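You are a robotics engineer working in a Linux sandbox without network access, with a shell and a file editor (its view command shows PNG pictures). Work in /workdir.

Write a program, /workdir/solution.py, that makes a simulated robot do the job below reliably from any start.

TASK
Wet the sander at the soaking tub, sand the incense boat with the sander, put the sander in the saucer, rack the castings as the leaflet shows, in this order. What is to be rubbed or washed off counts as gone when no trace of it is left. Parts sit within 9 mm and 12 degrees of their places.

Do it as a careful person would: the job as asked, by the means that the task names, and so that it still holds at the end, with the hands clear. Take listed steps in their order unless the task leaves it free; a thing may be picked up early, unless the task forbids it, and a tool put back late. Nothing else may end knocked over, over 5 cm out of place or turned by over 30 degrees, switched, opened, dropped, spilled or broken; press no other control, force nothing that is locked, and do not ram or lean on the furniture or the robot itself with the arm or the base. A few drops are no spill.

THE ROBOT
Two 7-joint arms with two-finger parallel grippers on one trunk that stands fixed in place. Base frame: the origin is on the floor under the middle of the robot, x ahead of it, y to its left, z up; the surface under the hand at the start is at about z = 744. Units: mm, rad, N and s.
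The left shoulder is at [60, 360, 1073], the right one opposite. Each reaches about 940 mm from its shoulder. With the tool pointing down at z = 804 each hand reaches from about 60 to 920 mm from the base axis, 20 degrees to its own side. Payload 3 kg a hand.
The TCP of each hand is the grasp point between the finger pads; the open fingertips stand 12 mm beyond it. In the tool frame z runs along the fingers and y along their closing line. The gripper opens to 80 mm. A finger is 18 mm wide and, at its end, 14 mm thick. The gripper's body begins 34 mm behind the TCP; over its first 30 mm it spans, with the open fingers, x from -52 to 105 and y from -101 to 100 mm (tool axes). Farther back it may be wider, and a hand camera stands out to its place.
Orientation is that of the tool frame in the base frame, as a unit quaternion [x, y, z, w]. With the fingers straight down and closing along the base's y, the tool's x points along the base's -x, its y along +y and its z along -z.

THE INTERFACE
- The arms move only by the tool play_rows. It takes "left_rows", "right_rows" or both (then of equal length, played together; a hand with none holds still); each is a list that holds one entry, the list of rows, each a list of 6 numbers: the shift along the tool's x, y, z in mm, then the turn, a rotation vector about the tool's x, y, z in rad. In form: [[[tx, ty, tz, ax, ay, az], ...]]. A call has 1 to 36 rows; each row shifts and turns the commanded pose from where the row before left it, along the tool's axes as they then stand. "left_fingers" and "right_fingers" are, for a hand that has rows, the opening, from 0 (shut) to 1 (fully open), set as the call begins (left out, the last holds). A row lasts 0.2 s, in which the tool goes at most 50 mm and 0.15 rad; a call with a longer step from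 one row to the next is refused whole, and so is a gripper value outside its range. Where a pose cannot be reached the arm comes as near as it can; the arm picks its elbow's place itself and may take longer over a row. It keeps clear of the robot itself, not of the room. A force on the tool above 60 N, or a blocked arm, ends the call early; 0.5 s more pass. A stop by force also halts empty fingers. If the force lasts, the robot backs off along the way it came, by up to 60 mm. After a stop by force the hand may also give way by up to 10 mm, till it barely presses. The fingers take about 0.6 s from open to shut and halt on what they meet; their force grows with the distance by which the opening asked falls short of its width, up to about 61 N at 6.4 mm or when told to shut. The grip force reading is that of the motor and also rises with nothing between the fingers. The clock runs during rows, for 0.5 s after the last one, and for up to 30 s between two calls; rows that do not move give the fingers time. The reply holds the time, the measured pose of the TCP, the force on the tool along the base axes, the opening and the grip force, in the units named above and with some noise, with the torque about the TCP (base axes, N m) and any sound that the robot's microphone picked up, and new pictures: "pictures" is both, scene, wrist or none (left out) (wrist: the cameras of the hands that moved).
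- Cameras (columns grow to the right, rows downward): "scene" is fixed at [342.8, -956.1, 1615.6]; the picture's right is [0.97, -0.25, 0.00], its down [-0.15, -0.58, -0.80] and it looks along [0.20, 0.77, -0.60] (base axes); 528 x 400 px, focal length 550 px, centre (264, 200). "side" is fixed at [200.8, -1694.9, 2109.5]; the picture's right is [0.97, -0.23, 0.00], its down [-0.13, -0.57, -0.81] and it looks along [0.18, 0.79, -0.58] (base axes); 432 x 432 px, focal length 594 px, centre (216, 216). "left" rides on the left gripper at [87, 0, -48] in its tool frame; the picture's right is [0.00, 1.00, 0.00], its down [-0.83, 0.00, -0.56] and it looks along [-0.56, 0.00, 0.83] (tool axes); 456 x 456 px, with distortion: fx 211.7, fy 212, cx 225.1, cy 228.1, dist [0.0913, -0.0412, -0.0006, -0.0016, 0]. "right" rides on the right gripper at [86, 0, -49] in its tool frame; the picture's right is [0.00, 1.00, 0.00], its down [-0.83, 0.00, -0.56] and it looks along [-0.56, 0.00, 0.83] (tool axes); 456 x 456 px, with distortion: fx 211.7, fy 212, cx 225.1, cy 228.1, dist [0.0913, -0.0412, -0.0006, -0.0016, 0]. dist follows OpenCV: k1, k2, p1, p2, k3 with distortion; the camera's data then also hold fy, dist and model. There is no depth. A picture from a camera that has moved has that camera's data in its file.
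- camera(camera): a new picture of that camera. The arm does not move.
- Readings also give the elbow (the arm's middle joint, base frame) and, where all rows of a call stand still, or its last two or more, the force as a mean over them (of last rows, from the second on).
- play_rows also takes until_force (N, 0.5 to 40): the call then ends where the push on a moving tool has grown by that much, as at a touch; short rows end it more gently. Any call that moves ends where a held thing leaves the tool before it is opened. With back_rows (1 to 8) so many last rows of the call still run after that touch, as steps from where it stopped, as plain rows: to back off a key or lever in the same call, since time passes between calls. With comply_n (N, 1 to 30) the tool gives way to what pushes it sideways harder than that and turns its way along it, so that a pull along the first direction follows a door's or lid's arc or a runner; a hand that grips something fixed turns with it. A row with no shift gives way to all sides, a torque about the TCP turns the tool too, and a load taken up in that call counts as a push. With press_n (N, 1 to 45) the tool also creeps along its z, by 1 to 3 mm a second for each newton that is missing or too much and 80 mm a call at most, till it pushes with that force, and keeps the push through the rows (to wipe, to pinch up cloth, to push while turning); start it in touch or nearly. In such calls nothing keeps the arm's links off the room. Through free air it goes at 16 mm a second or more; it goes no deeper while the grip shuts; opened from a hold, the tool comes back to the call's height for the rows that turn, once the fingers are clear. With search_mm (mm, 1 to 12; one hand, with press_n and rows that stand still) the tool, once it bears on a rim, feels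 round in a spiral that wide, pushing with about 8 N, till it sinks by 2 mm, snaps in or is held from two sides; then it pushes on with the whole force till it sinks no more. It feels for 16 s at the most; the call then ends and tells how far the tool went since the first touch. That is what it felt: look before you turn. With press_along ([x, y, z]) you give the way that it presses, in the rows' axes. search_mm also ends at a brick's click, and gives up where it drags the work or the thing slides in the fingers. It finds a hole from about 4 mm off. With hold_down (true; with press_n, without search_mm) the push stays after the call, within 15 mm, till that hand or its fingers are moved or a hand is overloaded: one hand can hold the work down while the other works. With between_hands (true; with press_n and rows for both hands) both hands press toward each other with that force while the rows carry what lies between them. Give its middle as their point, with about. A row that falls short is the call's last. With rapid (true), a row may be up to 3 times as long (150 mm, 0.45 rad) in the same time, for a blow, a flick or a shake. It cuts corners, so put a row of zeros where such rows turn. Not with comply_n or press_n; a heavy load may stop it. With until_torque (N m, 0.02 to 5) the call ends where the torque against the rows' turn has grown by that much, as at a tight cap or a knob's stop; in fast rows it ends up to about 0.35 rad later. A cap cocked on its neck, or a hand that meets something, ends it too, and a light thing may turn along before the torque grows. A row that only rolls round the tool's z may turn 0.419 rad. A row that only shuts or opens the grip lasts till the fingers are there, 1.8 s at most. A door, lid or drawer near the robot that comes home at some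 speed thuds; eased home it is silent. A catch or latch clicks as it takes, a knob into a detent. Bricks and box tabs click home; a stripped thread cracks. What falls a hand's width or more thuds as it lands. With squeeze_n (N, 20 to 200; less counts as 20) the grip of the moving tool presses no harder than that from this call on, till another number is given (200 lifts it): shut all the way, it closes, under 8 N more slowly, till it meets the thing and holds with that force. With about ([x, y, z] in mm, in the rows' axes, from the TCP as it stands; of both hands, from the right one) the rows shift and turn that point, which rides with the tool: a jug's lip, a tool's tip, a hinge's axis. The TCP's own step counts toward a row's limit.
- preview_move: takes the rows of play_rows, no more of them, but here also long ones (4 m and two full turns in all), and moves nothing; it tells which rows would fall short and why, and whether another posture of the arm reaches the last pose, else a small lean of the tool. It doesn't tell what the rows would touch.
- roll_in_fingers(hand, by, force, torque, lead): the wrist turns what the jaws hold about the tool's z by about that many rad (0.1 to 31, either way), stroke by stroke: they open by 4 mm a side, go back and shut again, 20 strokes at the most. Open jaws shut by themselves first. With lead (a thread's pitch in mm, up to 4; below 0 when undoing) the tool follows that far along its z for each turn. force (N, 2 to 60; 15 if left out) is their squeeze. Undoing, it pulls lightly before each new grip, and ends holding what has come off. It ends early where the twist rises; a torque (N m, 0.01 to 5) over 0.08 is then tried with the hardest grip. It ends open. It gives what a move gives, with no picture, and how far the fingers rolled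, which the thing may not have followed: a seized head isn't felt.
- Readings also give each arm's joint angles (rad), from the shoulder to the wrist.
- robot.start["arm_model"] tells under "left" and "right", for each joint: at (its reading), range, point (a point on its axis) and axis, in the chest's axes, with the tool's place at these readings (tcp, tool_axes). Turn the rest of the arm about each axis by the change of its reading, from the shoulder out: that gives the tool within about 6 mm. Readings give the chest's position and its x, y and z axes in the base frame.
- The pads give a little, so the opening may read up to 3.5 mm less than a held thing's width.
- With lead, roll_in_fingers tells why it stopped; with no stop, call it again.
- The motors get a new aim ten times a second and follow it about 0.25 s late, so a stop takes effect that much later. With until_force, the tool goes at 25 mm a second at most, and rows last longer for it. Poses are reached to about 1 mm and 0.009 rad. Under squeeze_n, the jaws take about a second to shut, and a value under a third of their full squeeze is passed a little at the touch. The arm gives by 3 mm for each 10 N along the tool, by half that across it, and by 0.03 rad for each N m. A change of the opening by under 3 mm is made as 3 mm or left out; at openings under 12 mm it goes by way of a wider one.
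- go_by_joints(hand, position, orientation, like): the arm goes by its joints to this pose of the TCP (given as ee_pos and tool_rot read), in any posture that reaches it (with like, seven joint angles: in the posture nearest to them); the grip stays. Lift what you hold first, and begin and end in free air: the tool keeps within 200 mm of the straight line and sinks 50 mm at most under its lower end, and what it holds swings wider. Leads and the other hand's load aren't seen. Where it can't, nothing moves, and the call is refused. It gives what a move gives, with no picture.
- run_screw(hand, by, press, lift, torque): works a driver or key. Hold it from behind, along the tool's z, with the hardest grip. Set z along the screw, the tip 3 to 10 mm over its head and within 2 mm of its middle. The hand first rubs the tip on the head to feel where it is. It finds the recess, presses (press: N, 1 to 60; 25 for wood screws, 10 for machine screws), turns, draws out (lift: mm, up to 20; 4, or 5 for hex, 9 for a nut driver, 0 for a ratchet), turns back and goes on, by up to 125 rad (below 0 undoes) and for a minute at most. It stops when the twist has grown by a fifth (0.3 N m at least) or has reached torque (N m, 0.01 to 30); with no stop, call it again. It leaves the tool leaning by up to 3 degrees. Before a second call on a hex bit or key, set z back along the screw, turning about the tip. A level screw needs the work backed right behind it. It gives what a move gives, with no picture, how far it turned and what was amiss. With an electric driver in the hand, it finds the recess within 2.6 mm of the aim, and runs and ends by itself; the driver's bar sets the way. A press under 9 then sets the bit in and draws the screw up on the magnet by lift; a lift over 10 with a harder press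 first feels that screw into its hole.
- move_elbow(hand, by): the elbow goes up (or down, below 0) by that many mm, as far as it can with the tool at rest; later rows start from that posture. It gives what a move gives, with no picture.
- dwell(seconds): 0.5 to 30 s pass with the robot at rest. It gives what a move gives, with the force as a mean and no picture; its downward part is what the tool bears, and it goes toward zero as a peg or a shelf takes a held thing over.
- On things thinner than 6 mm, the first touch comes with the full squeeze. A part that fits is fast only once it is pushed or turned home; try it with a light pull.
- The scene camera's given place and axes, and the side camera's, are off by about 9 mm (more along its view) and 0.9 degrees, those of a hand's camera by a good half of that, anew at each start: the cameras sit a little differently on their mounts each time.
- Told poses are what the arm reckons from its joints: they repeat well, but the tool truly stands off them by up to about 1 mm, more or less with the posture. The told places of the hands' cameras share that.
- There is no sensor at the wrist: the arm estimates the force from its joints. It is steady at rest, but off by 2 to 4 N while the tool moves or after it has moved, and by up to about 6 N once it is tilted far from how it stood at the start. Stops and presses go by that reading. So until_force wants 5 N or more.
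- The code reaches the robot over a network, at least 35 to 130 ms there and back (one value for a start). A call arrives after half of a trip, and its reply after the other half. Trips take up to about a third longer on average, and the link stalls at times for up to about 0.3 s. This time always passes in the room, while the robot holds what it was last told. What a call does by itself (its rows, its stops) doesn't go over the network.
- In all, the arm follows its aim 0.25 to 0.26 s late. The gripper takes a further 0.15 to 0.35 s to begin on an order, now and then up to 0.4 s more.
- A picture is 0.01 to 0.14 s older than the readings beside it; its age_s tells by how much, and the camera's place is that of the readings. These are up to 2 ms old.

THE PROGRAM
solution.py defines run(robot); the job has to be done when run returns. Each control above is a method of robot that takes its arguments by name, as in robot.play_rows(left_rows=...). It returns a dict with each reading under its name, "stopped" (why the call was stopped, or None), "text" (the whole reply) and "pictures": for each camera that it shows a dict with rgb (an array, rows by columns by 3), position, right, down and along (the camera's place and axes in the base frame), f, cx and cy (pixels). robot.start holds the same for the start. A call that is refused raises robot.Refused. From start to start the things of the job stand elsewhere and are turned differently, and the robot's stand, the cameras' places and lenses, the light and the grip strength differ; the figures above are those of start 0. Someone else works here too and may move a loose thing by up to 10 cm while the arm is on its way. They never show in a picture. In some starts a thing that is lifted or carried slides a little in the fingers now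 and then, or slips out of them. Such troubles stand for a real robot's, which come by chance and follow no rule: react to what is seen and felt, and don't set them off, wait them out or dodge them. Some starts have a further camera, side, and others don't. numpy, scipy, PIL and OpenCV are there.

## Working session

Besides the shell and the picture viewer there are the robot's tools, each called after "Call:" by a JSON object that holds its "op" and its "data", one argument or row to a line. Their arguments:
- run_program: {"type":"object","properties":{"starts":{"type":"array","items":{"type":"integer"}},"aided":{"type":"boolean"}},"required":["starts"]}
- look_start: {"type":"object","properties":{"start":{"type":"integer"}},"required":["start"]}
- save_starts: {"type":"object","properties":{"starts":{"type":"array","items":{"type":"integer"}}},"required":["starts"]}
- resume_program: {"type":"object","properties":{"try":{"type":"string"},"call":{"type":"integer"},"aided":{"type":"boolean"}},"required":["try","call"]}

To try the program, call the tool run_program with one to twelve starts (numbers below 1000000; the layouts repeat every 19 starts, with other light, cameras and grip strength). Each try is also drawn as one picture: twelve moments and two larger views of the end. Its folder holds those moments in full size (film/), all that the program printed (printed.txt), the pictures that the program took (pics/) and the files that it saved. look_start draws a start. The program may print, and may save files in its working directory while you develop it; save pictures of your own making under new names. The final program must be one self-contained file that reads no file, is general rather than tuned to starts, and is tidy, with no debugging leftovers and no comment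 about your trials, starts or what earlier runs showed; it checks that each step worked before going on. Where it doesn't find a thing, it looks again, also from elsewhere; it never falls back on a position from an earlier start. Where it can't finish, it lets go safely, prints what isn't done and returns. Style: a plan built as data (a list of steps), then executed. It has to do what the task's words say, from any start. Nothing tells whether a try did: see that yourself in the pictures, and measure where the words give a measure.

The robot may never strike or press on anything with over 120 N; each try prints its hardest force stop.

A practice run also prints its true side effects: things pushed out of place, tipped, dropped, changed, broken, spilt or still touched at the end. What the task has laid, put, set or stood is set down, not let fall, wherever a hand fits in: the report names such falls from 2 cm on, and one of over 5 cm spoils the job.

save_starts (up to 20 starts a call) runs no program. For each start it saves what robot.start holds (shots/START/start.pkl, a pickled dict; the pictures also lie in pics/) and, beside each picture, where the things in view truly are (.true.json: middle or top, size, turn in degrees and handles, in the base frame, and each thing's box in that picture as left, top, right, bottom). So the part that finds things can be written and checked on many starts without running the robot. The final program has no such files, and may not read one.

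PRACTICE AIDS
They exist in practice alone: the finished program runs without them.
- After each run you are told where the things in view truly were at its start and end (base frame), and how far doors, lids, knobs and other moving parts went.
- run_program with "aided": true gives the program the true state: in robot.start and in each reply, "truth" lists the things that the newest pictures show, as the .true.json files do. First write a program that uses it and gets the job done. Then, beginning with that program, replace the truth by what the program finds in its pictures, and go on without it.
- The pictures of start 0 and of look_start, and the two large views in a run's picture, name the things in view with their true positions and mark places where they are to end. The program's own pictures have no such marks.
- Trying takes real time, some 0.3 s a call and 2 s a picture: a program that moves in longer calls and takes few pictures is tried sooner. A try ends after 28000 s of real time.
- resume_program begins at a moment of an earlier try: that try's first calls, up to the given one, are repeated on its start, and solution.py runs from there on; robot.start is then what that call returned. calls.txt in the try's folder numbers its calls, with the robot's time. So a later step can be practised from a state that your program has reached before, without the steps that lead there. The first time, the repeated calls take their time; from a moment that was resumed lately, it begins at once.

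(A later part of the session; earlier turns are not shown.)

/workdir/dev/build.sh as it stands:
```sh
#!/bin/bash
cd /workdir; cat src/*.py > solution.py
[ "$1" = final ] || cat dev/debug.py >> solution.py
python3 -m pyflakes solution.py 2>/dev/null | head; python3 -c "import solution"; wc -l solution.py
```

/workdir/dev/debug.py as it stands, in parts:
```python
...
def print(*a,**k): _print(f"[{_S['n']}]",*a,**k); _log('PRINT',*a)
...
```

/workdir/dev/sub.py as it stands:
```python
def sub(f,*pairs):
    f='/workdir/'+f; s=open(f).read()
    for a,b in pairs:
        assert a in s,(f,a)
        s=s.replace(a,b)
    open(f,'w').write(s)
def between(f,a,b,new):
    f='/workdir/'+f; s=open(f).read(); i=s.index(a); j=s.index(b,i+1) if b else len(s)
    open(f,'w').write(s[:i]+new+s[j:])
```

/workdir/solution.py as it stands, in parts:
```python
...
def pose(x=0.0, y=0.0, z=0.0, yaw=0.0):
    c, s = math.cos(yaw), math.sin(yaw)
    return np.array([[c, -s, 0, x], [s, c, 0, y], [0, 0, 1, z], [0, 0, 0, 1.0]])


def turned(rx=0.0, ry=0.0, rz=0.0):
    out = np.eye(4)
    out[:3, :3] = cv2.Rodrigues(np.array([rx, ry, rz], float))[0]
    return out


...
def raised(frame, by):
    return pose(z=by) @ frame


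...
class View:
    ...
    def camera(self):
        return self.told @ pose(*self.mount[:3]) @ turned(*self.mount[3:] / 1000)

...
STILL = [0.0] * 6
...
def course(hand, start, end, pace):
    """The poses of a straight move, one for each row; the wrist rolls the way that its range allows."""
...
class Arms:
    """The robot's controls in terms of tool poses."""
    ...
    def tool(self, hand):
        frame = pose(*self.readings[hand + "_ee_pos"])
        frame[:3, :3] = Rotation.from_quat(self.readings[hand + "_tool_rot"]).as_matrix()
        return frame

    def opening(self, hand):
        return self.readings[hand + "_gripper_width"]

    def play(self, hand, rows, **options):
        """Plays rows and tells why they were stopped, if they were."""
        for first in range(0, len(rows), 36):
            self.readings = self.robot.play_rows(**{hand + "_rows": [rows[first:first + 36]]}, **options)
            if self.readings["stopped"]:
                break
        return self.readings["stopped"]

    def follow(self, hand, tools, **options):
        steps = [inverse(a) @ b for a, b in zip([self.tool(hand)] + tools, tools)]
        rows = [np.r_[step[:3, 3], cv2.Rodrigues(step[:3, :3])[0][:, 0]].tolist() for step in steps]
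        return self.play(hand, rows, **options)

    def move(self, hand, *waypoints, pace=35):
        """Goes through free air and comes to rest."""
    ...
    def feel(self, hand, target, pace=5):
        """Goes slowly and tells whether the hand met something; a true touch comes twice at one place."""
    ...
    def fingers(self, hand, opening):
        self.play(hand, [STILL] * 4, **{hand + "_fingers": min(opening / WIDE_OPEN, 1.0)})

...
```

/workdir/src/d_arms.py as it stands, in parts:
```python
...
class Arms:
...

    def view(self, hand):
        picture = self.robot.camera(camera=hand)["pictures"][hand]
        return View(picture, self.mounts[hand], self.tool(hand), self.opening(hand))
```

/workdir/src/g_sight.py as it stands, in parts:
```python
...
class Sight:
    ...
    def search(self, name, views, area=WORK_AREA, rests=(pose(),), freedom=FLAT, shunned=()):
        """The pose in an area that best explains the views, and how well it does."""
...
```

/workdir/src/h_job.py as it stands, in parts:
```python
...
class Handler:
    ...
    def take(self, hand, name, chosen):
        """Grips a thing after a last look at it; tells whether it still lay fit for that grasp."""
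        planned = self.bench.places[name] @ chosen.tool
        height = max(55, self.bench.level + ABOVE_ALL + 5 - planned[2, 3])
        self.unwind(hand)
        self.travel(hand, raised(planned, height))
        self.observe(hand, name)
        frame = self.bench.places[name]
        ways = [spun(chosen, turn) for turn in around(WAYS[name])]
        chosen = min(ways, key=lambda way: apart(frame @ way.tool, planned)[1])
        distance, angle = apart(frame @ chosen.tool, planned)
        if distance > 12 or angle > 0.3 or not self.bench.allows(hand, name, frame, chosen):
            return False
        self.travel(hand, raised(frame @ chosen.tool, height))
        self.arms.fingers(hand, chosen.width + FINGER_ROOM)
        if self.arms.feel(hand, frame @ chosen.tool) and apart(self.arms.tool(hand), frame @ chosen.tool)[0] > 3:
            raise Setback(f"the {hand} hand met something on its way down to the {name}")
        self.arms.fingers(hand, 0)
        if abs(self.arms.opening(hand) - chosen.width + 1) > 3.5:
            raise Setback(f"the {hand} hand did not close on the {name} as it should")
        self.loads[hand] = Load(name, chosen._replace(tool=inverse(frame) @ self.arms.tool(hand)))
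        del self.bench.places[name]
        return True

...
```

View /workdir/view/m2.png

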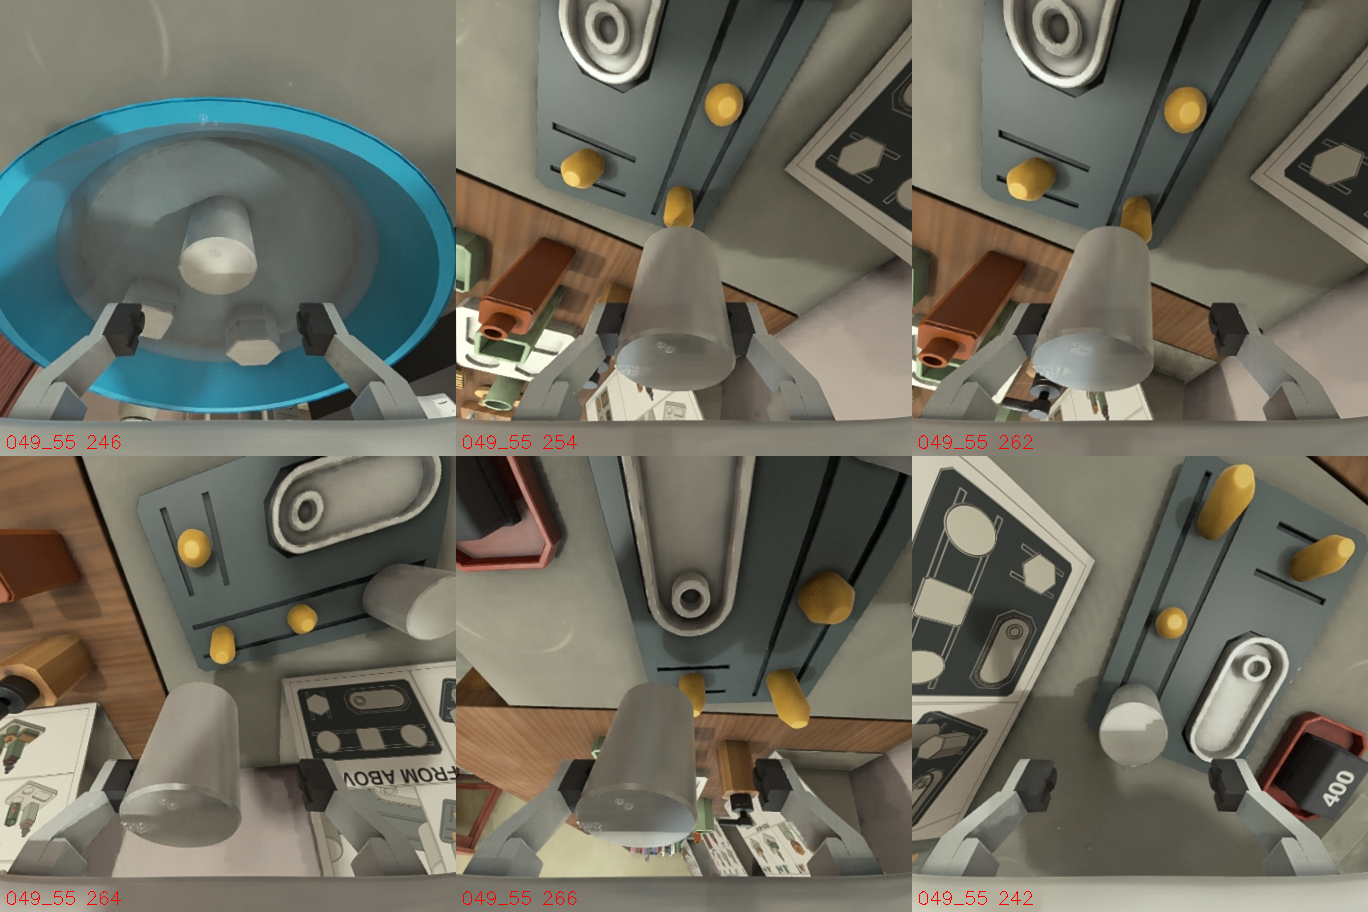

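```bash
cd /workdir; python3 - <<'E'
import glob,re,collections
d=collections.defaultdict(list)
for f in sorted(glob.glob('runs/0[2-4]*/log.txt')):
    key=None
    for l in open(f):
        m=re.search(r'\] take (\w+) (.*) w([\d.]+) z(-?\d+) l(\d+)',l)
        if m: key=(m[2].replace('second ',''),m[3]); z=m[4]; le=m[5]
        m=re.search(r'took True ([\d.]+)',l)
        if m and key: d[key].append((float(m[1]),f[5:16],z,le))
for k,v in d.items():
    c=collections.Counter(x[0] for x in v)
    print(k,len(v),sorted(c.items()))
print([x for x in d[('taper pot','50')] if x[0]<49.1])
E
```

```text
('boat', '56') 312 [(40.0, 3), (40.2, 1), (49.3, 1), (49.7, 1), (49.8, 1), (49.9, 2), (54.1, 1), (54.2, 16), (54.3, 26), (54.4, 49), (54.5, 57), (54.6, 67), (54.7, 54), (54.8, 25), (54.9, 3), (55.0, 3), (55.1, 1), (55.2, 1)]
('boat', '6.5') 31 [(5.9, 1), (6.0, 4), (6.1, 1), (6.2, 4), (6.3, 3), (6.4, 1), (6.5, 7), (6.7, 2), (6.8, 2), (7.0, 1), (7.1, 1), (7.4, 1), (40.1, 1), (54.7, 2)]
('sander', '41') 101 [(39.3, 1), (39.4, 1), (39.9, 19), (40.0, 64), (40.1, 11), (40.3, 1), (40.5, 1), (41.9, 2), (54.4, 1)]
('taper pot', '50') 169 [(48.4, 1), (48.6, 5), (48.7, 3), (48.8, 7), (48.9, 1), (49.0, 17), (49.1, 1), (49.2, 8), (49.3, 17), (49.4, 12), (49.5, 2), (49.6, 22), (49.7, 5), (49.8, 19), (49.9, 26), (50.0, 17), (50.1, 1), (50.2, 5)]
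('cube pot', '48') 134 [(47.1, 1), (47.2, 2), (47.3, 3), (47.4, 14), (47.5, 41), (47.6, 16), (47.7, 25), (47.8, 13), (47.9, 8), (48.0, 5), (48.1, 4), (48.2, 2)]
('six-sided pot', '50') 68 [(49.3, 1), (49.4, 1), (49.5, 5), (49.6, 18), (49.7, 11), (49.8, 12), (49.9, 10), (50.0, 2), (50.1, 3), (50.2, 5)]
('sander', '68') 5 [(67.8, 1), (68.0, 1), (68.2, 1), (69.4, 2)]
('taper pot', '68') 5 [(67.5, 2), (67.6, 3)]
('six-sided pot', '57') 6 [(56.6, 1), (57.0, 1), (57.3, 2), (57.4, 1), (57.6, 1)]
('six-sided pot', '54') 1 [(53.4, 1)]
[(49.0, '023_start10', '-9', '0'), (49.0, '023_start15', '-9', '0'), (49.0, '024_start14', '-12', '34'), (48.6, '024_start16', '-34', '0'), (48.6, '024_start17', '-12', '30'), (49.0, '024_start5/', '-12', '45'), (49.0, '025_start5/', '-9', '20'), (48.6, '025_start5/', '-3', '20'), (48.8, '026_start20', '-9', '0'), (48.8, '026_start22', '-14', '10'), (49.0, '026_start24', '-9', '25'), (48.6, '026_start26', '-9', '0'), (49.0, '026_start28', '-9', '0'), (49.0, '026_start29', '-9', '0'), (49.0, '034_start32', '-9', '0'), (48.8, '034_start40', '-14', '0'), (48.4, '034_start40', '-3', '25'), (49.0, '034_start40', '-14', '0'), (48.8, '034_start46', '-9', '0'), (48.7, '034_start46', '-3', '20'), (48.8, '036_start41', '-14', '20'), (49.0, '036_start43', '-14', '0'), (49.0, '036_start49', '-9', '25'), (48.7, '036_start50', '-14', '20'), (49.0, '036_start51', '-9', '0'), (49.0, '049_start52', '-14', '10'), (48.9, '049_start54', '-14', '0'), (48.8, '049_start55', '-14', '0'), (48.6, '049_start56', '-14', '10'), (48.7, '049_start58', '-14', '20'), (49.0, '049_start59', '-14', '10'), (49.0, '049_start59', '-3', '25'), (49.0, '049_start63', '-3', '20'), (48.8, '049_start64', '-14', '20')]
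```

```bash
cd /workdir; cat src/*.py > solution.py; cat >> solution.py <<'E'

def run(robot):
    a=Arms(robot); h='right'
    def show(s): print(s,a.readings['t'],a.readings[h+'_ee_pos'],a.readings[h+'_force'],a.opening(h),a.readings[h+'_gripper_force'],a.readings.get('stopped'))
    show('start'); home=a.tool(h)
    def test(s):
        a.move(h,raised(home,18)); show(s); robot.camera(camera=h); a.feel(h,home); show('back')
    a.fingers(h,64); show('64'); test('plain')
    a.fingers(h,0); show('shut'); a.fingers(h,64); test('reclose')
    a.feel(h,raised(home,-8),pace=2); show('down'); test('pushed')
    a.follow(h,course(h,a.tool(h),home@pose(yaw=0.5),5)); show('roll'); a.follow(h,course(h,a.tool(h),home,5)); test('rolled')
    a.feel(h,home@pose(12),pace=2); show('x'); a.feel(h,home); test('x shifted')
    a.feel(h,home@turned(ry=0.3),pace=2); show('tilt'); a.feel(h,home); test('tilted')
E
python3 -c "import solution"
```

```text
(no output)
```

Call:
{"op": "resume_program", "data": {
  "try": "049_start55",
  "call": 258
}}

```text
start 55: the program ran to its end; ended at 754 s after 29 calls; force stops 0; side effects: drain tall1 is still touched; picture: runs/051_start55/film.png
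truly, at the start (base frame, mm): sander middle [532.0, -105.0, 753.0], turned -92.0 degrees; soaking tub middle [570.0, 232.0, 775.0], turned 9.0 degrees; incense boat middle [647.0, -13.0, 743.0], turned -49.0 degrees; saucer top [552.0, -235.0, 737.0], turned 107.0 degrees; peg drainer middle [730.0, -267.0, 769.0], turned -73.0 degrees; taper pot middle [529.0, 163.0, 771.0], turned 9.0 degrees; taper pot middle [639.0, 191.0, 771.0], turned 9.0 degrees; cube pot middle [611.0, 301.0, 759.0], turned 9.0 degrees; six-sided pot middle [501.0, 273.0, 764.0], turned 9.0 degrees; saucer middle [552.0, -235.0, 741.0], turned -73.0 degrees; liner flask middle [732.0, -512.0, 787.0], turned -80.0 degrees; soap pump middle [827.0, -536.0, 795.0], turned -80.0 degrees; soap holder middle [638.0, -588.0, 745.0], turned -80.0 degrees; dispenser sleeve middle [746.0, -595.0, 776.0], turned -80.0 degrees; pump stand middle [837.0, -534.0, 772.0], turned -80.0 degrees
truly, at the end (base frame, mm): sander middle [553.0, -236.0, 757.0], turned -73.0 degrees; soaking tub middle [570.0, 232.0, 775.0], turned 9.0 degrees; incense boat middle [674.0, -234.0, 756.0], turned -74.0 degrees; saucer top [552.0, -235.0, 737.0], turned 107.0 degrees; peg drainer middle [726.0, -265.0, 769.0], turned -74.0 degrees; taper pot middle [796.0, -344.0, 786.0], turned -156.0 degrees; taper pot middle [747.0, -168.0, 785.0], turned -21.0 degrees; cube pot middle [611.0, 301.0, 760.0], turned 9.0 degrees; six-sided pot middle [501.0, 273.0, 764.0], turned 10.0 degrees; liner flask middle [732.0, -512.0, 787.0], turned -80.0 degrees; pump stand middle [837.0, -534.0, 772.0], turned -80.0 degrees; dispenser sleeve middle [746.0, -595.0, 776.0], turned -80.0 degrees; saucer middle [552.0, -235.0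, 741.0], turned -73.0 degrees; soap holder middle [638.0, -588.0, 745.0], turned -80.0 degrees; drainer leaflet middle [929.0, -31.0, 866.0], turned -81.0 degrees; bathroom set leaflet middle [1043.0, -713.0, 866.0], turned -80.0 degrees
start 721.8 [801.7, -338.7, 805.8] [-1.3, 0.0, 1.7] 48.8 52.9 stopped in row 4 (right hand): the force on the tool changed by as much as was asked; the commanded pose now lies on the row's line, as far along as the tool got
64 723.4 [800.6, -338.1, 805.6] [-0.3, 0.3, 0.7] 63.7 0.0 None
plain 724.4 [801.6, -339.3, 823.1] [-0.9, 0.6, -1.2] 63.8 0.0 None
back 726.0 [802.1, -338.7, 806.5] [-2.8, 1.1, 0.3] 63.8 0.2 None
shut 727.8 [802.1, -339.1, 805.8] [-3.0, 1.1, 1.3] 48.8 52.9 None
reclose 730.5 [801.4, -338.5, 824.5] [-2.0, -0.5, 0.4] 63.8 0.1 None
back 732.0 [802.3, -338.9, 805.8] [-1.5, -0.8, 1.3] 63.8 0.1 None
down 733.4 [802.6, -338.8, 805.8] [-1.9, -0.9, 1.6] 63.8 0.0 stopped in row 4 (right hand): the force on the tool changed by as much as was asked; the commanded pose now lies on the row's line, as far along as the tool got
pushed 734.4 [801.1, -338.9, 823.0] [0.2, -0.8, -0.3] 63.8 0.0 None
back 735.9 [801.4, -338.3, 805.9] [-0.6, 0.0, 1.1] 63.8 0.1 None
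roll 737.5 [801.8, -338.7, 806.0] [-1.9, -0.7, -0.7] 63.8 0.0 None
rolled 740.2 [801.3, -338.6, 823.3] [-2.0, 1.1, -0.4] 63.8 0.1 None
back 741.7 [802.2, -338.7, 806.1] [-1.6, -0.9, 0.2] 63.8 0.1 None
x 743.8 [795.3, -330.3, 806.4] [1.3, -3.0, -0.2] 63.7 0.0 None
x shifted 746.0 [801.8, -338.7, 823.2] [-0.5, -0.7, -0.3] 63.8 0.0 None
back 747.6 [802.1, -338.8, 806.1] [-2.5, 0.2, 1.5] 63.8 0.0 None
tilt 750.5 [803.1, -341.4, 808.9] [-2.0, -0.9, 0.6] 63.8 0.1 stopped in row 3 (right hand): the force on the tool changed by as much as was asked; the commanded pose now lies on the row's line, as far along as the tool got
tilted 752.8 [802.2, -338.6, 823.3] [-1.6, 1.0, -0.7] 63.8 0.1 None
back 754.4 [801.6, -338.7, 806.0] [0.0, 0.7, 1.1] 63.8 0.1 None
```

```bash
cd /workdir; ls runs/051_start55/pics/*.png; cat > dev/allpics.py <<'E'
import sys,glob,cv2,numpy as np
fs=[f for f in sorted(glob.glob(f'runs/{sys.argv[1].replace("_","_start")}/pics/*.png')) if not f.split('/')[-1].startswith('000')]
cols=int(sys.argv[2]); ims=[]
for f in fs:
    im=cv2.resize(cv2.imread(f),(456,456)); cv2.putText(im,f.split('/')[-1],(5,448),0,0.6,(0,0,255),1); ims.append(im[150:])
while len(ims)%cols: ims.append(ims[0]*0)
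cv2.imwrite('view/m2.png',np.vstack([np.hstack(ims[i:i+cols]) for i in range(0,len(ims),cols)])); print('ok',len(fs))
E
python3 dev/allpics.py 051_55 3
```

```text
runs/051_start55/pics/305_right.png
runs/051_start55/pics/310_right.png
runs/051_start55/pics/314_right.png
runs/051_start55/pics/319_right.png
runs/051_start55/pics/324_right.png
runs/051_start55/pics/330_right.png
ok 6
```

View /workdir/view/m2.png

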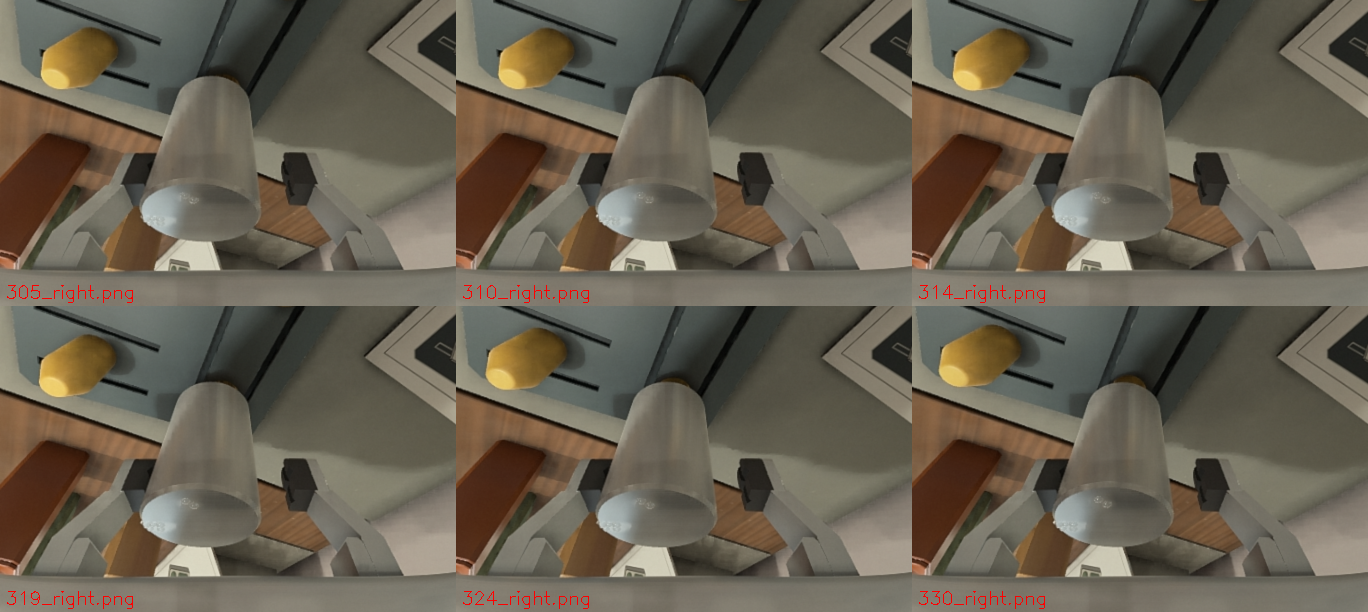

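```bash
cd /workdir; cat src/*.py > solution.py; cat >> solution.py <<'E'

def run(robot):
    a=Arms(robot); h='right'
    def show(s): print(s,a.readings['t'],a.readings[h+'_ee_pos'],a.readings[h+'_force'],a.opening(h),a.readings[h+'_gripper_force'],str(a.readings.get('stopped'))[:30])
    show('start'); home=a.tool(h)
    def test(s):
        a.fingers(h,66); show(s); robot.camera(camera=h)
    for sq in (20,30,40,200,200,200):
        a.play(h,[STILL]*6,right_fingers=0,squeeze_n=sq); show(f'shut {sq}'); test('open')
E
python3 -c "import solution"
```

```text
(no output)
```

Call:
{"op": "resume_program", "data": {
  "try": "049_start55",
  "call": 249
}}

```text
start 55: the program ran to its end; ended at 726 s after 18 calls; force stops 0; side effects: none; picture: runs/052_start55/film.png
truly, at the start (base frame, mm): sander middle [532.0, -105.0, 753.0], turned -92.0 degrees; soaking tub middle [570.0, 232.0, 775.0], turned 9.0 degrees; incense boat middle [647.0, -13.0, 743.0], turned -49.0 degrees; saucer top [552.0, -235.0, 737.0], turned 107.0 degrees; peg drainer middle [730.0, -267.0, 769.0], turned -73.0 degrees; taper pot middle [529.0, 163.0, 771.0], turned 9.0 degrees; taper pot middle [639.0, 191.0, 771.0], turned 9.0 degrees; cube pot middle [611.0, 301.0, 759.0], turned 9.0 degrees; six-sided pot middle [501.0, 273.0, 764.0], turned 9.0 degrees; saucer middle [552.0, -235.0, 741.0], turned -73.0 degrees; liner flask middle [732.0, -512.0, 787.0], turned -80.0 degrees; soap pump middle [827.0, -536.0, 795.0], turned -80.0 degrees; soap holder middle [638.0, -588.0, 745.0], turned -80.0 degrees; dispenser sleeve middle [746.0, -595.0, 776.0], turned -80.0 degrees; pump stand middle [837.0, -534.0, 772.0], turned -80.0 degrees
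truly, at the end (base frame, mm): sander middle [553.0, -236.0, 757.0], turned -73.0 degrees; soaking tub middle [570.0, 232.0, 775.0], turned 9.0 degrees; incense boat middle [678.0, -237.0, 756.0], turned -74.0 degrees; saucer top [552.0, -235.0, 737.0], turned 107.0 degrees; peg drainer middle [730.0, -267.0, 769.0], turned -73.0 degrees; taper pot middle [603.0, 185.0, 771.0], turned 11.0 degrees; taper pot middle [749.0, -169.0, 785.0], turned -20.0 degrees; cube pot middle [611.0, 301.0, 759.0], turned 9.0 degrees; six-sided pot middle [501.0, 273.0, 764.0], turned 10.0 degrees; drainer leaflet middle [929.0, -31.0, 866.0], turned -81.0 degrees; saucer middle [552.0, -235.0, 741.0], turned -73.0 degrees
start 699.9 [602.6, 183.9, 791.7] [-1.7, -0.5, 1.5] 64.5 0.0 None
shut 20 702.9 [602.5, 184.0, 792.0] [-0.6, 0.1, 1.9] 49.1 16.0 None
open 704.7 [602.5, 184.0, 792.0] [-0.7, 0.2, 2.0] 66.1 0.0 None
shut 30 707.7 [602.5, 184.0, 792.0] [-0.7, 0.1, 2.0] 49.1 27.1 None
open 709.5 [602.6, 184.0, 792.0] [-0.6, 0.2, 1.9] 66.1 0.1 None
shut 40 712.3 [602.5, 184.0, 792.0] [-0.7, 0.3, 2.1] 49.1 37.6 None
open 713.9 [602.5, 184.0, 792.0] [-0.6, 0.2, 1.9] 66.1 0.0 None
shut 200 716.3 [602.5, 184.0, 792.0] [-0.7, 0.1, 1.9] 49.1 52.3 None
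open 717.9 [602.5, 184.1, 792.0] [-0.6, 0.1, 1.8] 66.1 0.1 None
shut 200 720.2 [602.5, 184.1, 792.0] [-0.5, 0.3, 1.8] 49.1 53.4 None
open 721.9 [602.5, 184.1, 792.0] [-0.6, 0.4, 2.1] 66.1 0.1 None
shut 200 724.4 [602.6, 184.0, 792.0] [-0.8, 0.2, 1.9] 49.1 53.5 None
open 726.0 [602.6, 184.0, 792.0] [-0.6, 0.3, 1.8] 66.1 0.1 None
```

```bash
cd /workdir; python3 dev/allpics.py 052_55 3
```

```text
ok 6
```

View /workdir/view/m2.png

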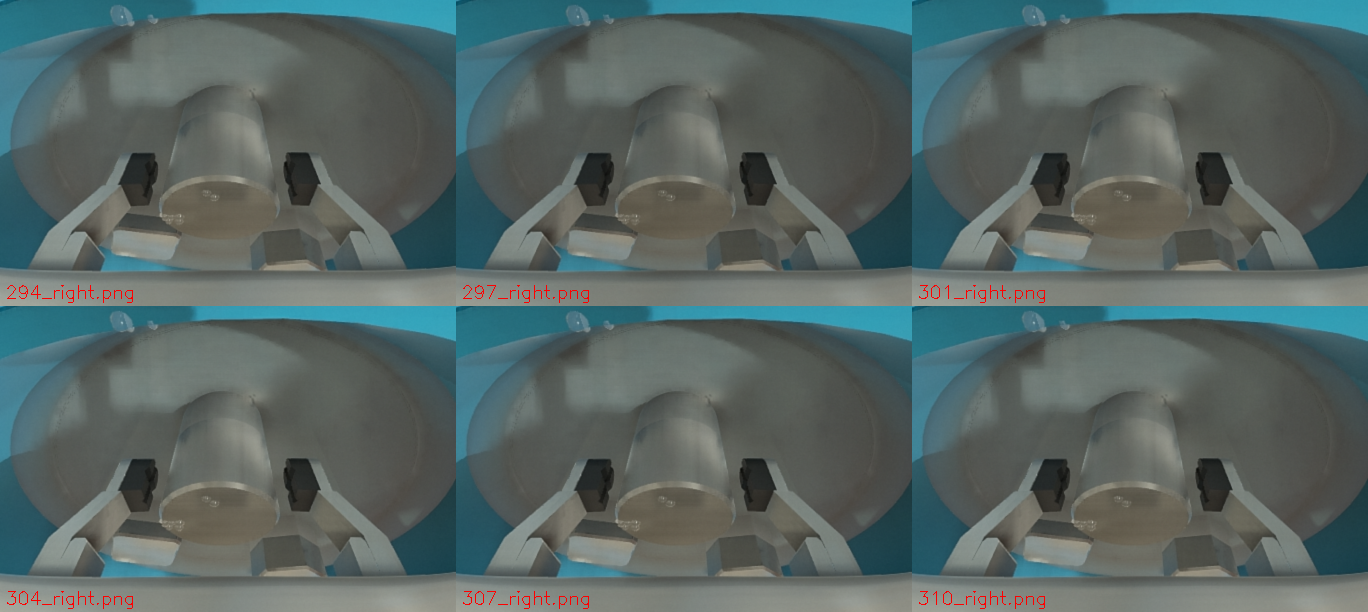

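```bash
cd /workdir; sed -i 's/for sq in (20,30,40,200,200,200):/for sq in (200,200):/' solution.py; python3 -c "import solution"
```

```text
(no output)
```

Call:
{"op": "resume_program", "data": {
  "try": "049_start55",
  "call": 249
}}

```text
start 55: the program ran to its end; ended at 708 s after 6 calls; force stops 0; side effects: drain tall1 is still touched; picture: runs/053_start55/film.png
truly, at the start (base frame, mm): sander middle [532.0, -105.0, 753.0], turned -92.0 degrees; soaking tub middle [570.0, 232.0, 775.0], turned 9.0 degrees; incense boat middle [647.0, -13.0, 743.0], turned -49.0 degrees; saucer top [552.0, -235.0, 737.0], turned 107.0 degrees; peg drainer middle [730.0, -267.0, 769.0], turned -73.0 degrees; taper pot middle [529.0, 163.0, 771.0], turned 9.0 degrees; taper pot middle [639.0, 191.0, 771.0], turned 9.0 degrees; cube pot middle [611.0, 301.0, 759.0], turned 9.0 degrees; six-sided pot middle [501.0, 273.0, 764.0], turned 9.0 degrees; saucer middle [552.0, -235.0, 741.0], turned -73.0 degrees; liner flask middle [732.0, -512.0, 787.0], turned -80.0 degrees; soap pump middle [827.0, -536.0, 795.0], turned -80.0 degrees; soap holder middle [638.0, -588.0, 745.0], turned -80.0 degrees; dispenser sleeve middle [746.0, -595.0, 776.0], turned -80.0 degrees; pump stand middle [837.0, -534.0, 772.0], turned -80.0 degrees
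truly, at the end (base frame, mm): sander middle [553.0, -236.0, 757.0], turned -73.0 degrees; soaking tub middle [570.0, 232.0, 775.0], turned 9.0 degrees; incense boat middle [678.0, -237.0, 756.0], turned -74.0 degrees; saucer top [552.0, -235.0, 737.0], turned 107.0 degrees; peg drainer middle [730.0, -267.0, 769.0], turned -73.0 degrees; taper pot middle [610.0, 188.0, 772.0], turned 11.0 degrees; taper pot middle [749.0, -169.0, 785.0], turned -20.0 degrees; cube pot middle [611.0, 301.0, 759.0], turned 9.0 degrees; six-sided pot middle [501.0, 273.0, 764.0], turned 10.0 degrees; drainer leaflet middle [929.0, -31.0, 866.0], turned -81.0 degrees; saucer middle [552.0, -235.0, 741.0], turned -73.0 degrees
start 699.9 [602.6, 183.9, 791.7] [-1.7, -0.5, 1.5] 64.5 0.0 None
shut 200 702.1 [602.6, 184.0, 791.7] [-1.3, 0.3, 1.9] 48.8 53.0 None
open 703.9 [602.6, 184.0, 791.7] [-1.3, 0.2, 1.5] 65.8 0.0 None
shut 200 706.3 [602.7, 184.0, 791.7] [-1.4, 0.2, 2.0] 48.8 53.6 None
open 708.1 [602.7, 184.1, 791.8] [-1.6, -0.9, 2.2] 65.8 0.0 None
```

```bash
cd /workdir; sed -i 's/for sq in (200,200):/for sq in (70,70):/' solution.py; python3 -c "import solution"
```

```text
(no output)
```

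Call:
{"op": "resume_program", "data": {
  "try": "049_start55",
  "call": 249
}}

```text
start 55: the program ran to its end; ended at 708 s after 6 calls; force stops 0; side effects: drain tall1 is still touched; picture: runs/054_start55/film.png
truly, at the start (base frame, mm): sander middle [532.0, -105.0, 753.0], turned -92.0 degrees; soaking tub middle [570.0, 232.0, 775.0], turned 9.0 degrees; incense boat middle [647.0, -13.0, 743.0], turned -49.0 degrees; saucer top [552.0, -235.0, 737.0], turned 107.0 degrees; peg drainer middle [730.0, -267.0, 769.0], turned -73.0 degrees; taper pot middle [529.0, 163.0, 771.0], turned 9.0 degrees; taper pot middle [639.0, 191.0, 771.0], turned 9.0 degrees; cube pot middle [611.0, 301.0, 759.0], turned 9.0 degrees; six-sided pot middle [501.0, 273.0, 764.0], turned 9.0 degrees; saucer middle [552.0, -235.0, 741.0], turned -73.0 degrees; liner flask middle [732.0, -512.0, 787.0], turned -80.0 degrees; soap pump middle [827.0, -536.0, 795.0], turned -80.0 degrees; soap holder middle [638.0, -588.0, 745.0], turned -80.0 degrees; dispenser sleeve middle [746.0, -595.0, 776.0], turned -80.0 degrees; pump stand middle [837.0, -534.0, 772.0], turned -80.0 degrees
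truly, at the end (base frame, mm): sander middle [553.0, -236.0, 757.0], turned -73.0 degrees; soaking tub middle [570.0, 232.0, 775.0], turned 9.0 degrees; incense boat middle [678.0, -237.0, 756.0], turned -74.0 degrees; saucer top [552.0, -235.0, 737.0], turned 107.0 degrees; peg drainer middle [730.0, -267.0, 769.0], turned -73.0 degrees; taper pot middle [610.0, 188.0, 772.0], turned 11.0 degrees; taper pot middle [749.0, -169.0, 785.0], turned -20.0 degrees; cube pot middle [611.0, 301.0, 759.0], turned 9.0 degrees; six-sided pot middle [501.0, 273.0, 764.0], turned 10.0 degrees; drainer leaflet middle [929.0, -31.0, 866.0], turned -81.0 degrees; saucer middle [552.0, -235.0, 741.0], turned -73.0 degrees
start 699.9 [602.6, 183.9, 791.7] [-1.7, -0.5, 1.5] 64.5 0.0 None
shut 70 702.1 [602.6, 184.0, 791.7] [-1.3, 0.3, 1.9] 48.8 53.0 None
open 703.9 [602.6, 184.0, 791.7] [-1.3, 0.2, 1.5] 65.8 0.0 None
shut 70 706.3 [602.7, 184.0, 791.7] [-1.4, 0.2, 2.0] 48.8 53.6 None
open 708.1 [602.7, 184.1, 791.8] [-1.6, -0.9, 2.2] 65.8 0.0 None
```

```bash
cd /workdir; cat src/*.py > solution.py; cat >> solution.py <<'E'

def run(robot):
    a=Arms(robot); h='right'
    def show(s): print(s,a.readings['t'],a.readings[h+'_ee_pos'],a.readings[h+'_force'],a.opening(h),a.readings[h+'_gripper_force'],str(a.readings.get('stopped'))[:30])
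    show('start'); home=a.tool(h)
    a.play(h,[STILL]*4,right_fingers=0,squeeze_n=20); show('soft')
    a.play(h,[STILL]*2,right_fingers=0,squeeze_n=200); show('hard')
    a.fingers(h,66); show('open')
E
python3 -c "import solution"
```

```text
(no output)
```

Call:
{"op": "resume_program", "data": {
  "try": "049_start55",
  "call": 249
}}

```text
start 55: the program ran to its end; ended at 705 s after 3 calls; force stops 0; side effects: none; picture: runs/055_start55/film.png
truly, at the start (base frame, mm): sander middle [532.0, -105.0, 753.0], turned -92.0 degrees; soaking tub middle [570.0, 232.0, 775.0], turned 9.0 degrees; incense boat middle [647.0, -13.0, 743.0], turned -49.0 degrees; saucer top [552.0, -235.0, 737.0], turned 107.0 degrees; peg drainer middle [730.0, -267.0, 769.0], turned -73.0 degrees; taper pot middle [529.0, 163.0, 771.0], turned 9.0 degrees; taper pot middle [639.0, 191.0, 771.0], turned 9.0 degrees; cube pot middle [611.0, 301.0, 759.0], turned 9.0 degrees; six-sided pot middle [501.0, 273.0, 764.0], turned 9.0 degrees; saucer middle [552.0, -235.0, 741.0], turned -73.0 degrees; liner flask middle [732.0, -512.0, 787.0], turned -80.0 degrees; soap pump middle [827.0, -536.0, 795.0], turned -80.0 degrees; soap holder middle [638.0, -588.0, 745.0], turned -80.0 degrees; dispenser sleeve middle [746.0, -595.0, 776.0], turned -80.0 degrees; pump stand middle [837.0, -534.0, 772.0], turned -80.0 degrees
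truly, at the end (base frame, mm): sander middle [553.0, -236.0, 757.0], turned -73.0 degrees; soaking tub middle [570.0, 232.0, 775.0], turned 9.0 degrees; incense boat middle [678.0, -237.0, 756.0], turned -74.0 degrees; saucer top [552.0, -235.0, 737.0], turned 107.0 degrees; peg drainer middle [730.0, -267.0, 769.0], turned -73.0 degrees; taper pot middle [603.0, 184.0, 771.0], turned 11.0 degrees; taper pot middle [749.0, -169.0, 785.0], turned -20.0 degrees; cube pot middle [611.0, 301.0, 759.0], turned 9.0 degrees; six-sided pot middle [501.0, 273.0, 764.0], turned 10.0 degrees; drainer leaflet middle [929.0, -31.0, 866.0], turned -81.0 degrees; saucer middle [552.0, -235.0, 741.0], turned -73.0 degrees
start 699.9 [602.6, 183.9, 791.7] [-1.7, -0.5, 1.5] 64.5 0.0 None
soft 702.5 [602.5, 184.1, 792.0] [-0.5, 0.1, 1.9] 49.1 16.0 None
hard 703.5 [602.5, 184.0, 792.0] [-0.6, 0.2, 1.8] 49.1 52.9 None
open 705.4 [602.5, 184.1, 792.0] [-0.6, 0.3, 2.0] 66.1 0.1 None
```

```bash
cd /workdir; cat src/*.py > solution.py; cat >> solution.py <<'E'

def run(robot):
    a=Arms(robot); h='right'
    def show(s): print(s,a.readings['t'],a.readings[h+'_ee_pos'],a.readings[h+'_force'],a.opening(h),a.readings[h+'_gripper_force'],str(a.readings.get('stopped'))[:30])
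    show('start'); home=a.tool(h)
    def test(s):
        a.move(h,raised(home,18)); show(s); robot.camera(camera=h); a.feel(h,home); show('back')
    a.fingers(h,62); show('62')
    for f in (12,20,30,40):
        a.follow(h,course(h,a.tool(h),raised(home,-14),1.5),until_force=f); show(f'push {f}'); test('up')
E
python3 -c "import solution"
```

```text
(no output)
```

Call:
{"op": "resume_program", "data": {
  "try": "049_start55",
  "call": 258
}}

```text
start 55: the program ran to its end; ended at 743 s after 17 calls; force stops 0; side effects: drain tall1 is still touched; picture: runs/056_start55/film.png
truly, at the start (base frame, mm): sander middle [532.0, -105.0, 753.0], turned -92.0 degrees; soaking tub middle [570.0, 232.0, 775.0], turned 9.0 degrees; incense boat middle [647.0, -13.0, 743.0], turned -49.0 degrees; saucer top [552.0, -235.0, 737.0], turned 107.0 degrees; peg drainer middle [730.0, -267.0, 769.0], turned -73.0 degrees; taper pot middle [529.0, 163.0, 771.0], turned 9.0 degrees; taper pot middle [639.0, 191.0, 771.0], turned 9.0 degrees; cube pot middle [611.0, 301.0, 759.0], turned 9.0 degrees; six-sided pot middle [501.0, 273.0, 764.0], turned 9.0 degrees; saucer middle [552.0, -235.0, 741.0], turned -73.0 degrees; liner flask middle [732.0, -512.0, 787.0], turned -80.0 degrees; soap pump middle [827.0, -536.0, 795.0], turned -80.0 degrees; soap holder middle [638.0, -588.0, 745.0], turned -80.0 degrees; dispenser sleeve middle [746.0, -595.0, 776.0], turned -80.0 degrees; pump stand middle [837.0, -534.0, 772.0], turned -80.0 degrees
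truly, at the end (base frame, mm): sander middle [553.0, -236.0, 757.0], turned -73.0 degrees; soaking tub middle [570.0, 232.0, 775.0], turned 9.0 degrees; incense boat middle [678.0, -237.0, 756.0], turned -74.0 degrees; saucer top [552.0, -235.0, 737.0], turned 107.0 degrees; peg drainer middle [730.0, -268.0, 769.0], turned -73.0 degrees; taper pot middle [797.0, -344.0, 786.0], turned -155.0 degrees; taper pot middle [749.0, -169.0, 785.0], turned -20.0 degrees; cube pot middle [611.0, 301.0, 760.0], turned 9.0 degrees; six-sided pot middle [501.0, 273.0, 764.0], turned 10.0 degrees; liner flask middle [732.0, -512.0, 787.0], turned -80.0 degrees; pump stand middle [837.0, -534.0, 772.0], turned -80.0 degrees; dispenser sleeve middle [746.0, -595.0, 776.0], turned -80.0 degrees; saucer middle [552.0, -235.0, 741.0], turned -73.0 degrees; soap holder middle [638.0, -588.0, 745.0], turned -80.0 degrees; drainer leaflet middle [929.0, -31.0, 866.0], turned -81.0 degrees; bathroom set leaflet middle [1043.0, -713.0, 866.0], turned -80.0 degrees
start 721.8 [801.7, -338.7, 805.8] [-1.3, 0.0, 1.7] 48.8 52.9 stopped in row 4 (right hand):
62 723.4 [800.5, -338.2, 805.6] [-1.1, -0.2, 0.9] 61.8 0.0 None
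push 12 725.4 [802.1, -338.7, 805.4] [-1.8, 1.1, 2.0] 61.8 0.0 stopped in row 7 (right hand):
up 726.4 [799.9, -339.1, 823.5] [-0.5, -0.8, -1.8] 61.7 0.2 None
back 728.0 [802.4, -338.7, 805.7] [-0.8, -1.5, 0.9] 61.8 0.2 None
push 20 730.7 [803.5, -338.2, 805.4] [-0.2, -0.3, 2.3] 61.8 0.1 stopped in row 10 (right hand)
up 731.7 [800.2, -339.2, 822.8] [-0.8, -0.2, -0.4] 61.7 0.1 None
back 733.3 [801.2, -338.8, 805.7] [-2.2, -0.9, 1.6] 61.8 0.2 None
push 30 735.9 [804.7, -338.3, 805.3] [-6.8, -0.6, 21.8] 62.1 1.5 None
up 737.1 [799.7, -338.9, 809.9] [-2.0, -0.4, -0.4] 61.8 0.1 None
back 738.0 [801.3, -339.2, 806.3] [-2.0, -2.0, -0.8] 61.8 0.1 None
push 40 740.6 [804.3, -338.1, 805.2] [-6.5, -1.0, 20.3] 62.1 1.7 None
up 741.7 [799.8, -338.6, 810.8] [-1.5, -1.4, -1.6] 61.8 0.1 None
back 742.8 [802.0, -339.9, 805.6] [-2.0, 0.0, 1.7] 61.8 0.2 None
```

```bash
cd /workdir; python3 dev/allpics.py 056_55 2
```

```text
ok 4
```

```bash
cd /workdir; cp -r src dev/src_bak_049; python3 - <<'E'
import sys; sys.path.insert(0,'dev')
from sub import sub
sub('src/d_arms.py',('''    def view(self, hand):''','''    def grip(self, hand):
        """Shuts the fingers softly and presses hard only once they are in touch."""
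        for rows, squeeze in ((4, 20), (2, 200)):
            self.play(hand, [STILL] * rows, squeeze_n=squeeze, **{hand + "_fingers": 0.0})

    def view(self, hand):'''))
sub('src/h_job.py',('''        self.arms.fingers(hand, 0)
        if abs(self.arms.opening''','''        self.arms.grip(hand)
        if abs(self.arms.opening'''))
E
dev/build.sh; cat dev/rim3.py; export OMP_NUM_THREADS=1 OPENBLAS_NUM_THREADS=1; python3 dev/rim3.py 049_52 049_54 049_55 049_56 049_57 049_58 049_59 049_60 049_61 049_62 049_63 049_64 && echo ok
```

```text
1861 solution.py
from rim2 import *
ims=[]
for run in sys.argv[1:]:
    txt=open(rundir(run)+'/log.txt').read(); bad=[int(x) for x in re.findall(r'\[(\d+) t\d+\] smooth False',txt)]
    R=list(rims(run))
    for i,v,f in R:
        if i in bad or i==R[-1][0]:
            im=rect(v,f,3); cv2.putText(im,f'{run} {i}'+' NOT SMOOTH'*(i in bad),(60,95),0,0.5,(0,0,255),1); ims.append(im)
mont(ims,3,'view/m1.png')
ok
```

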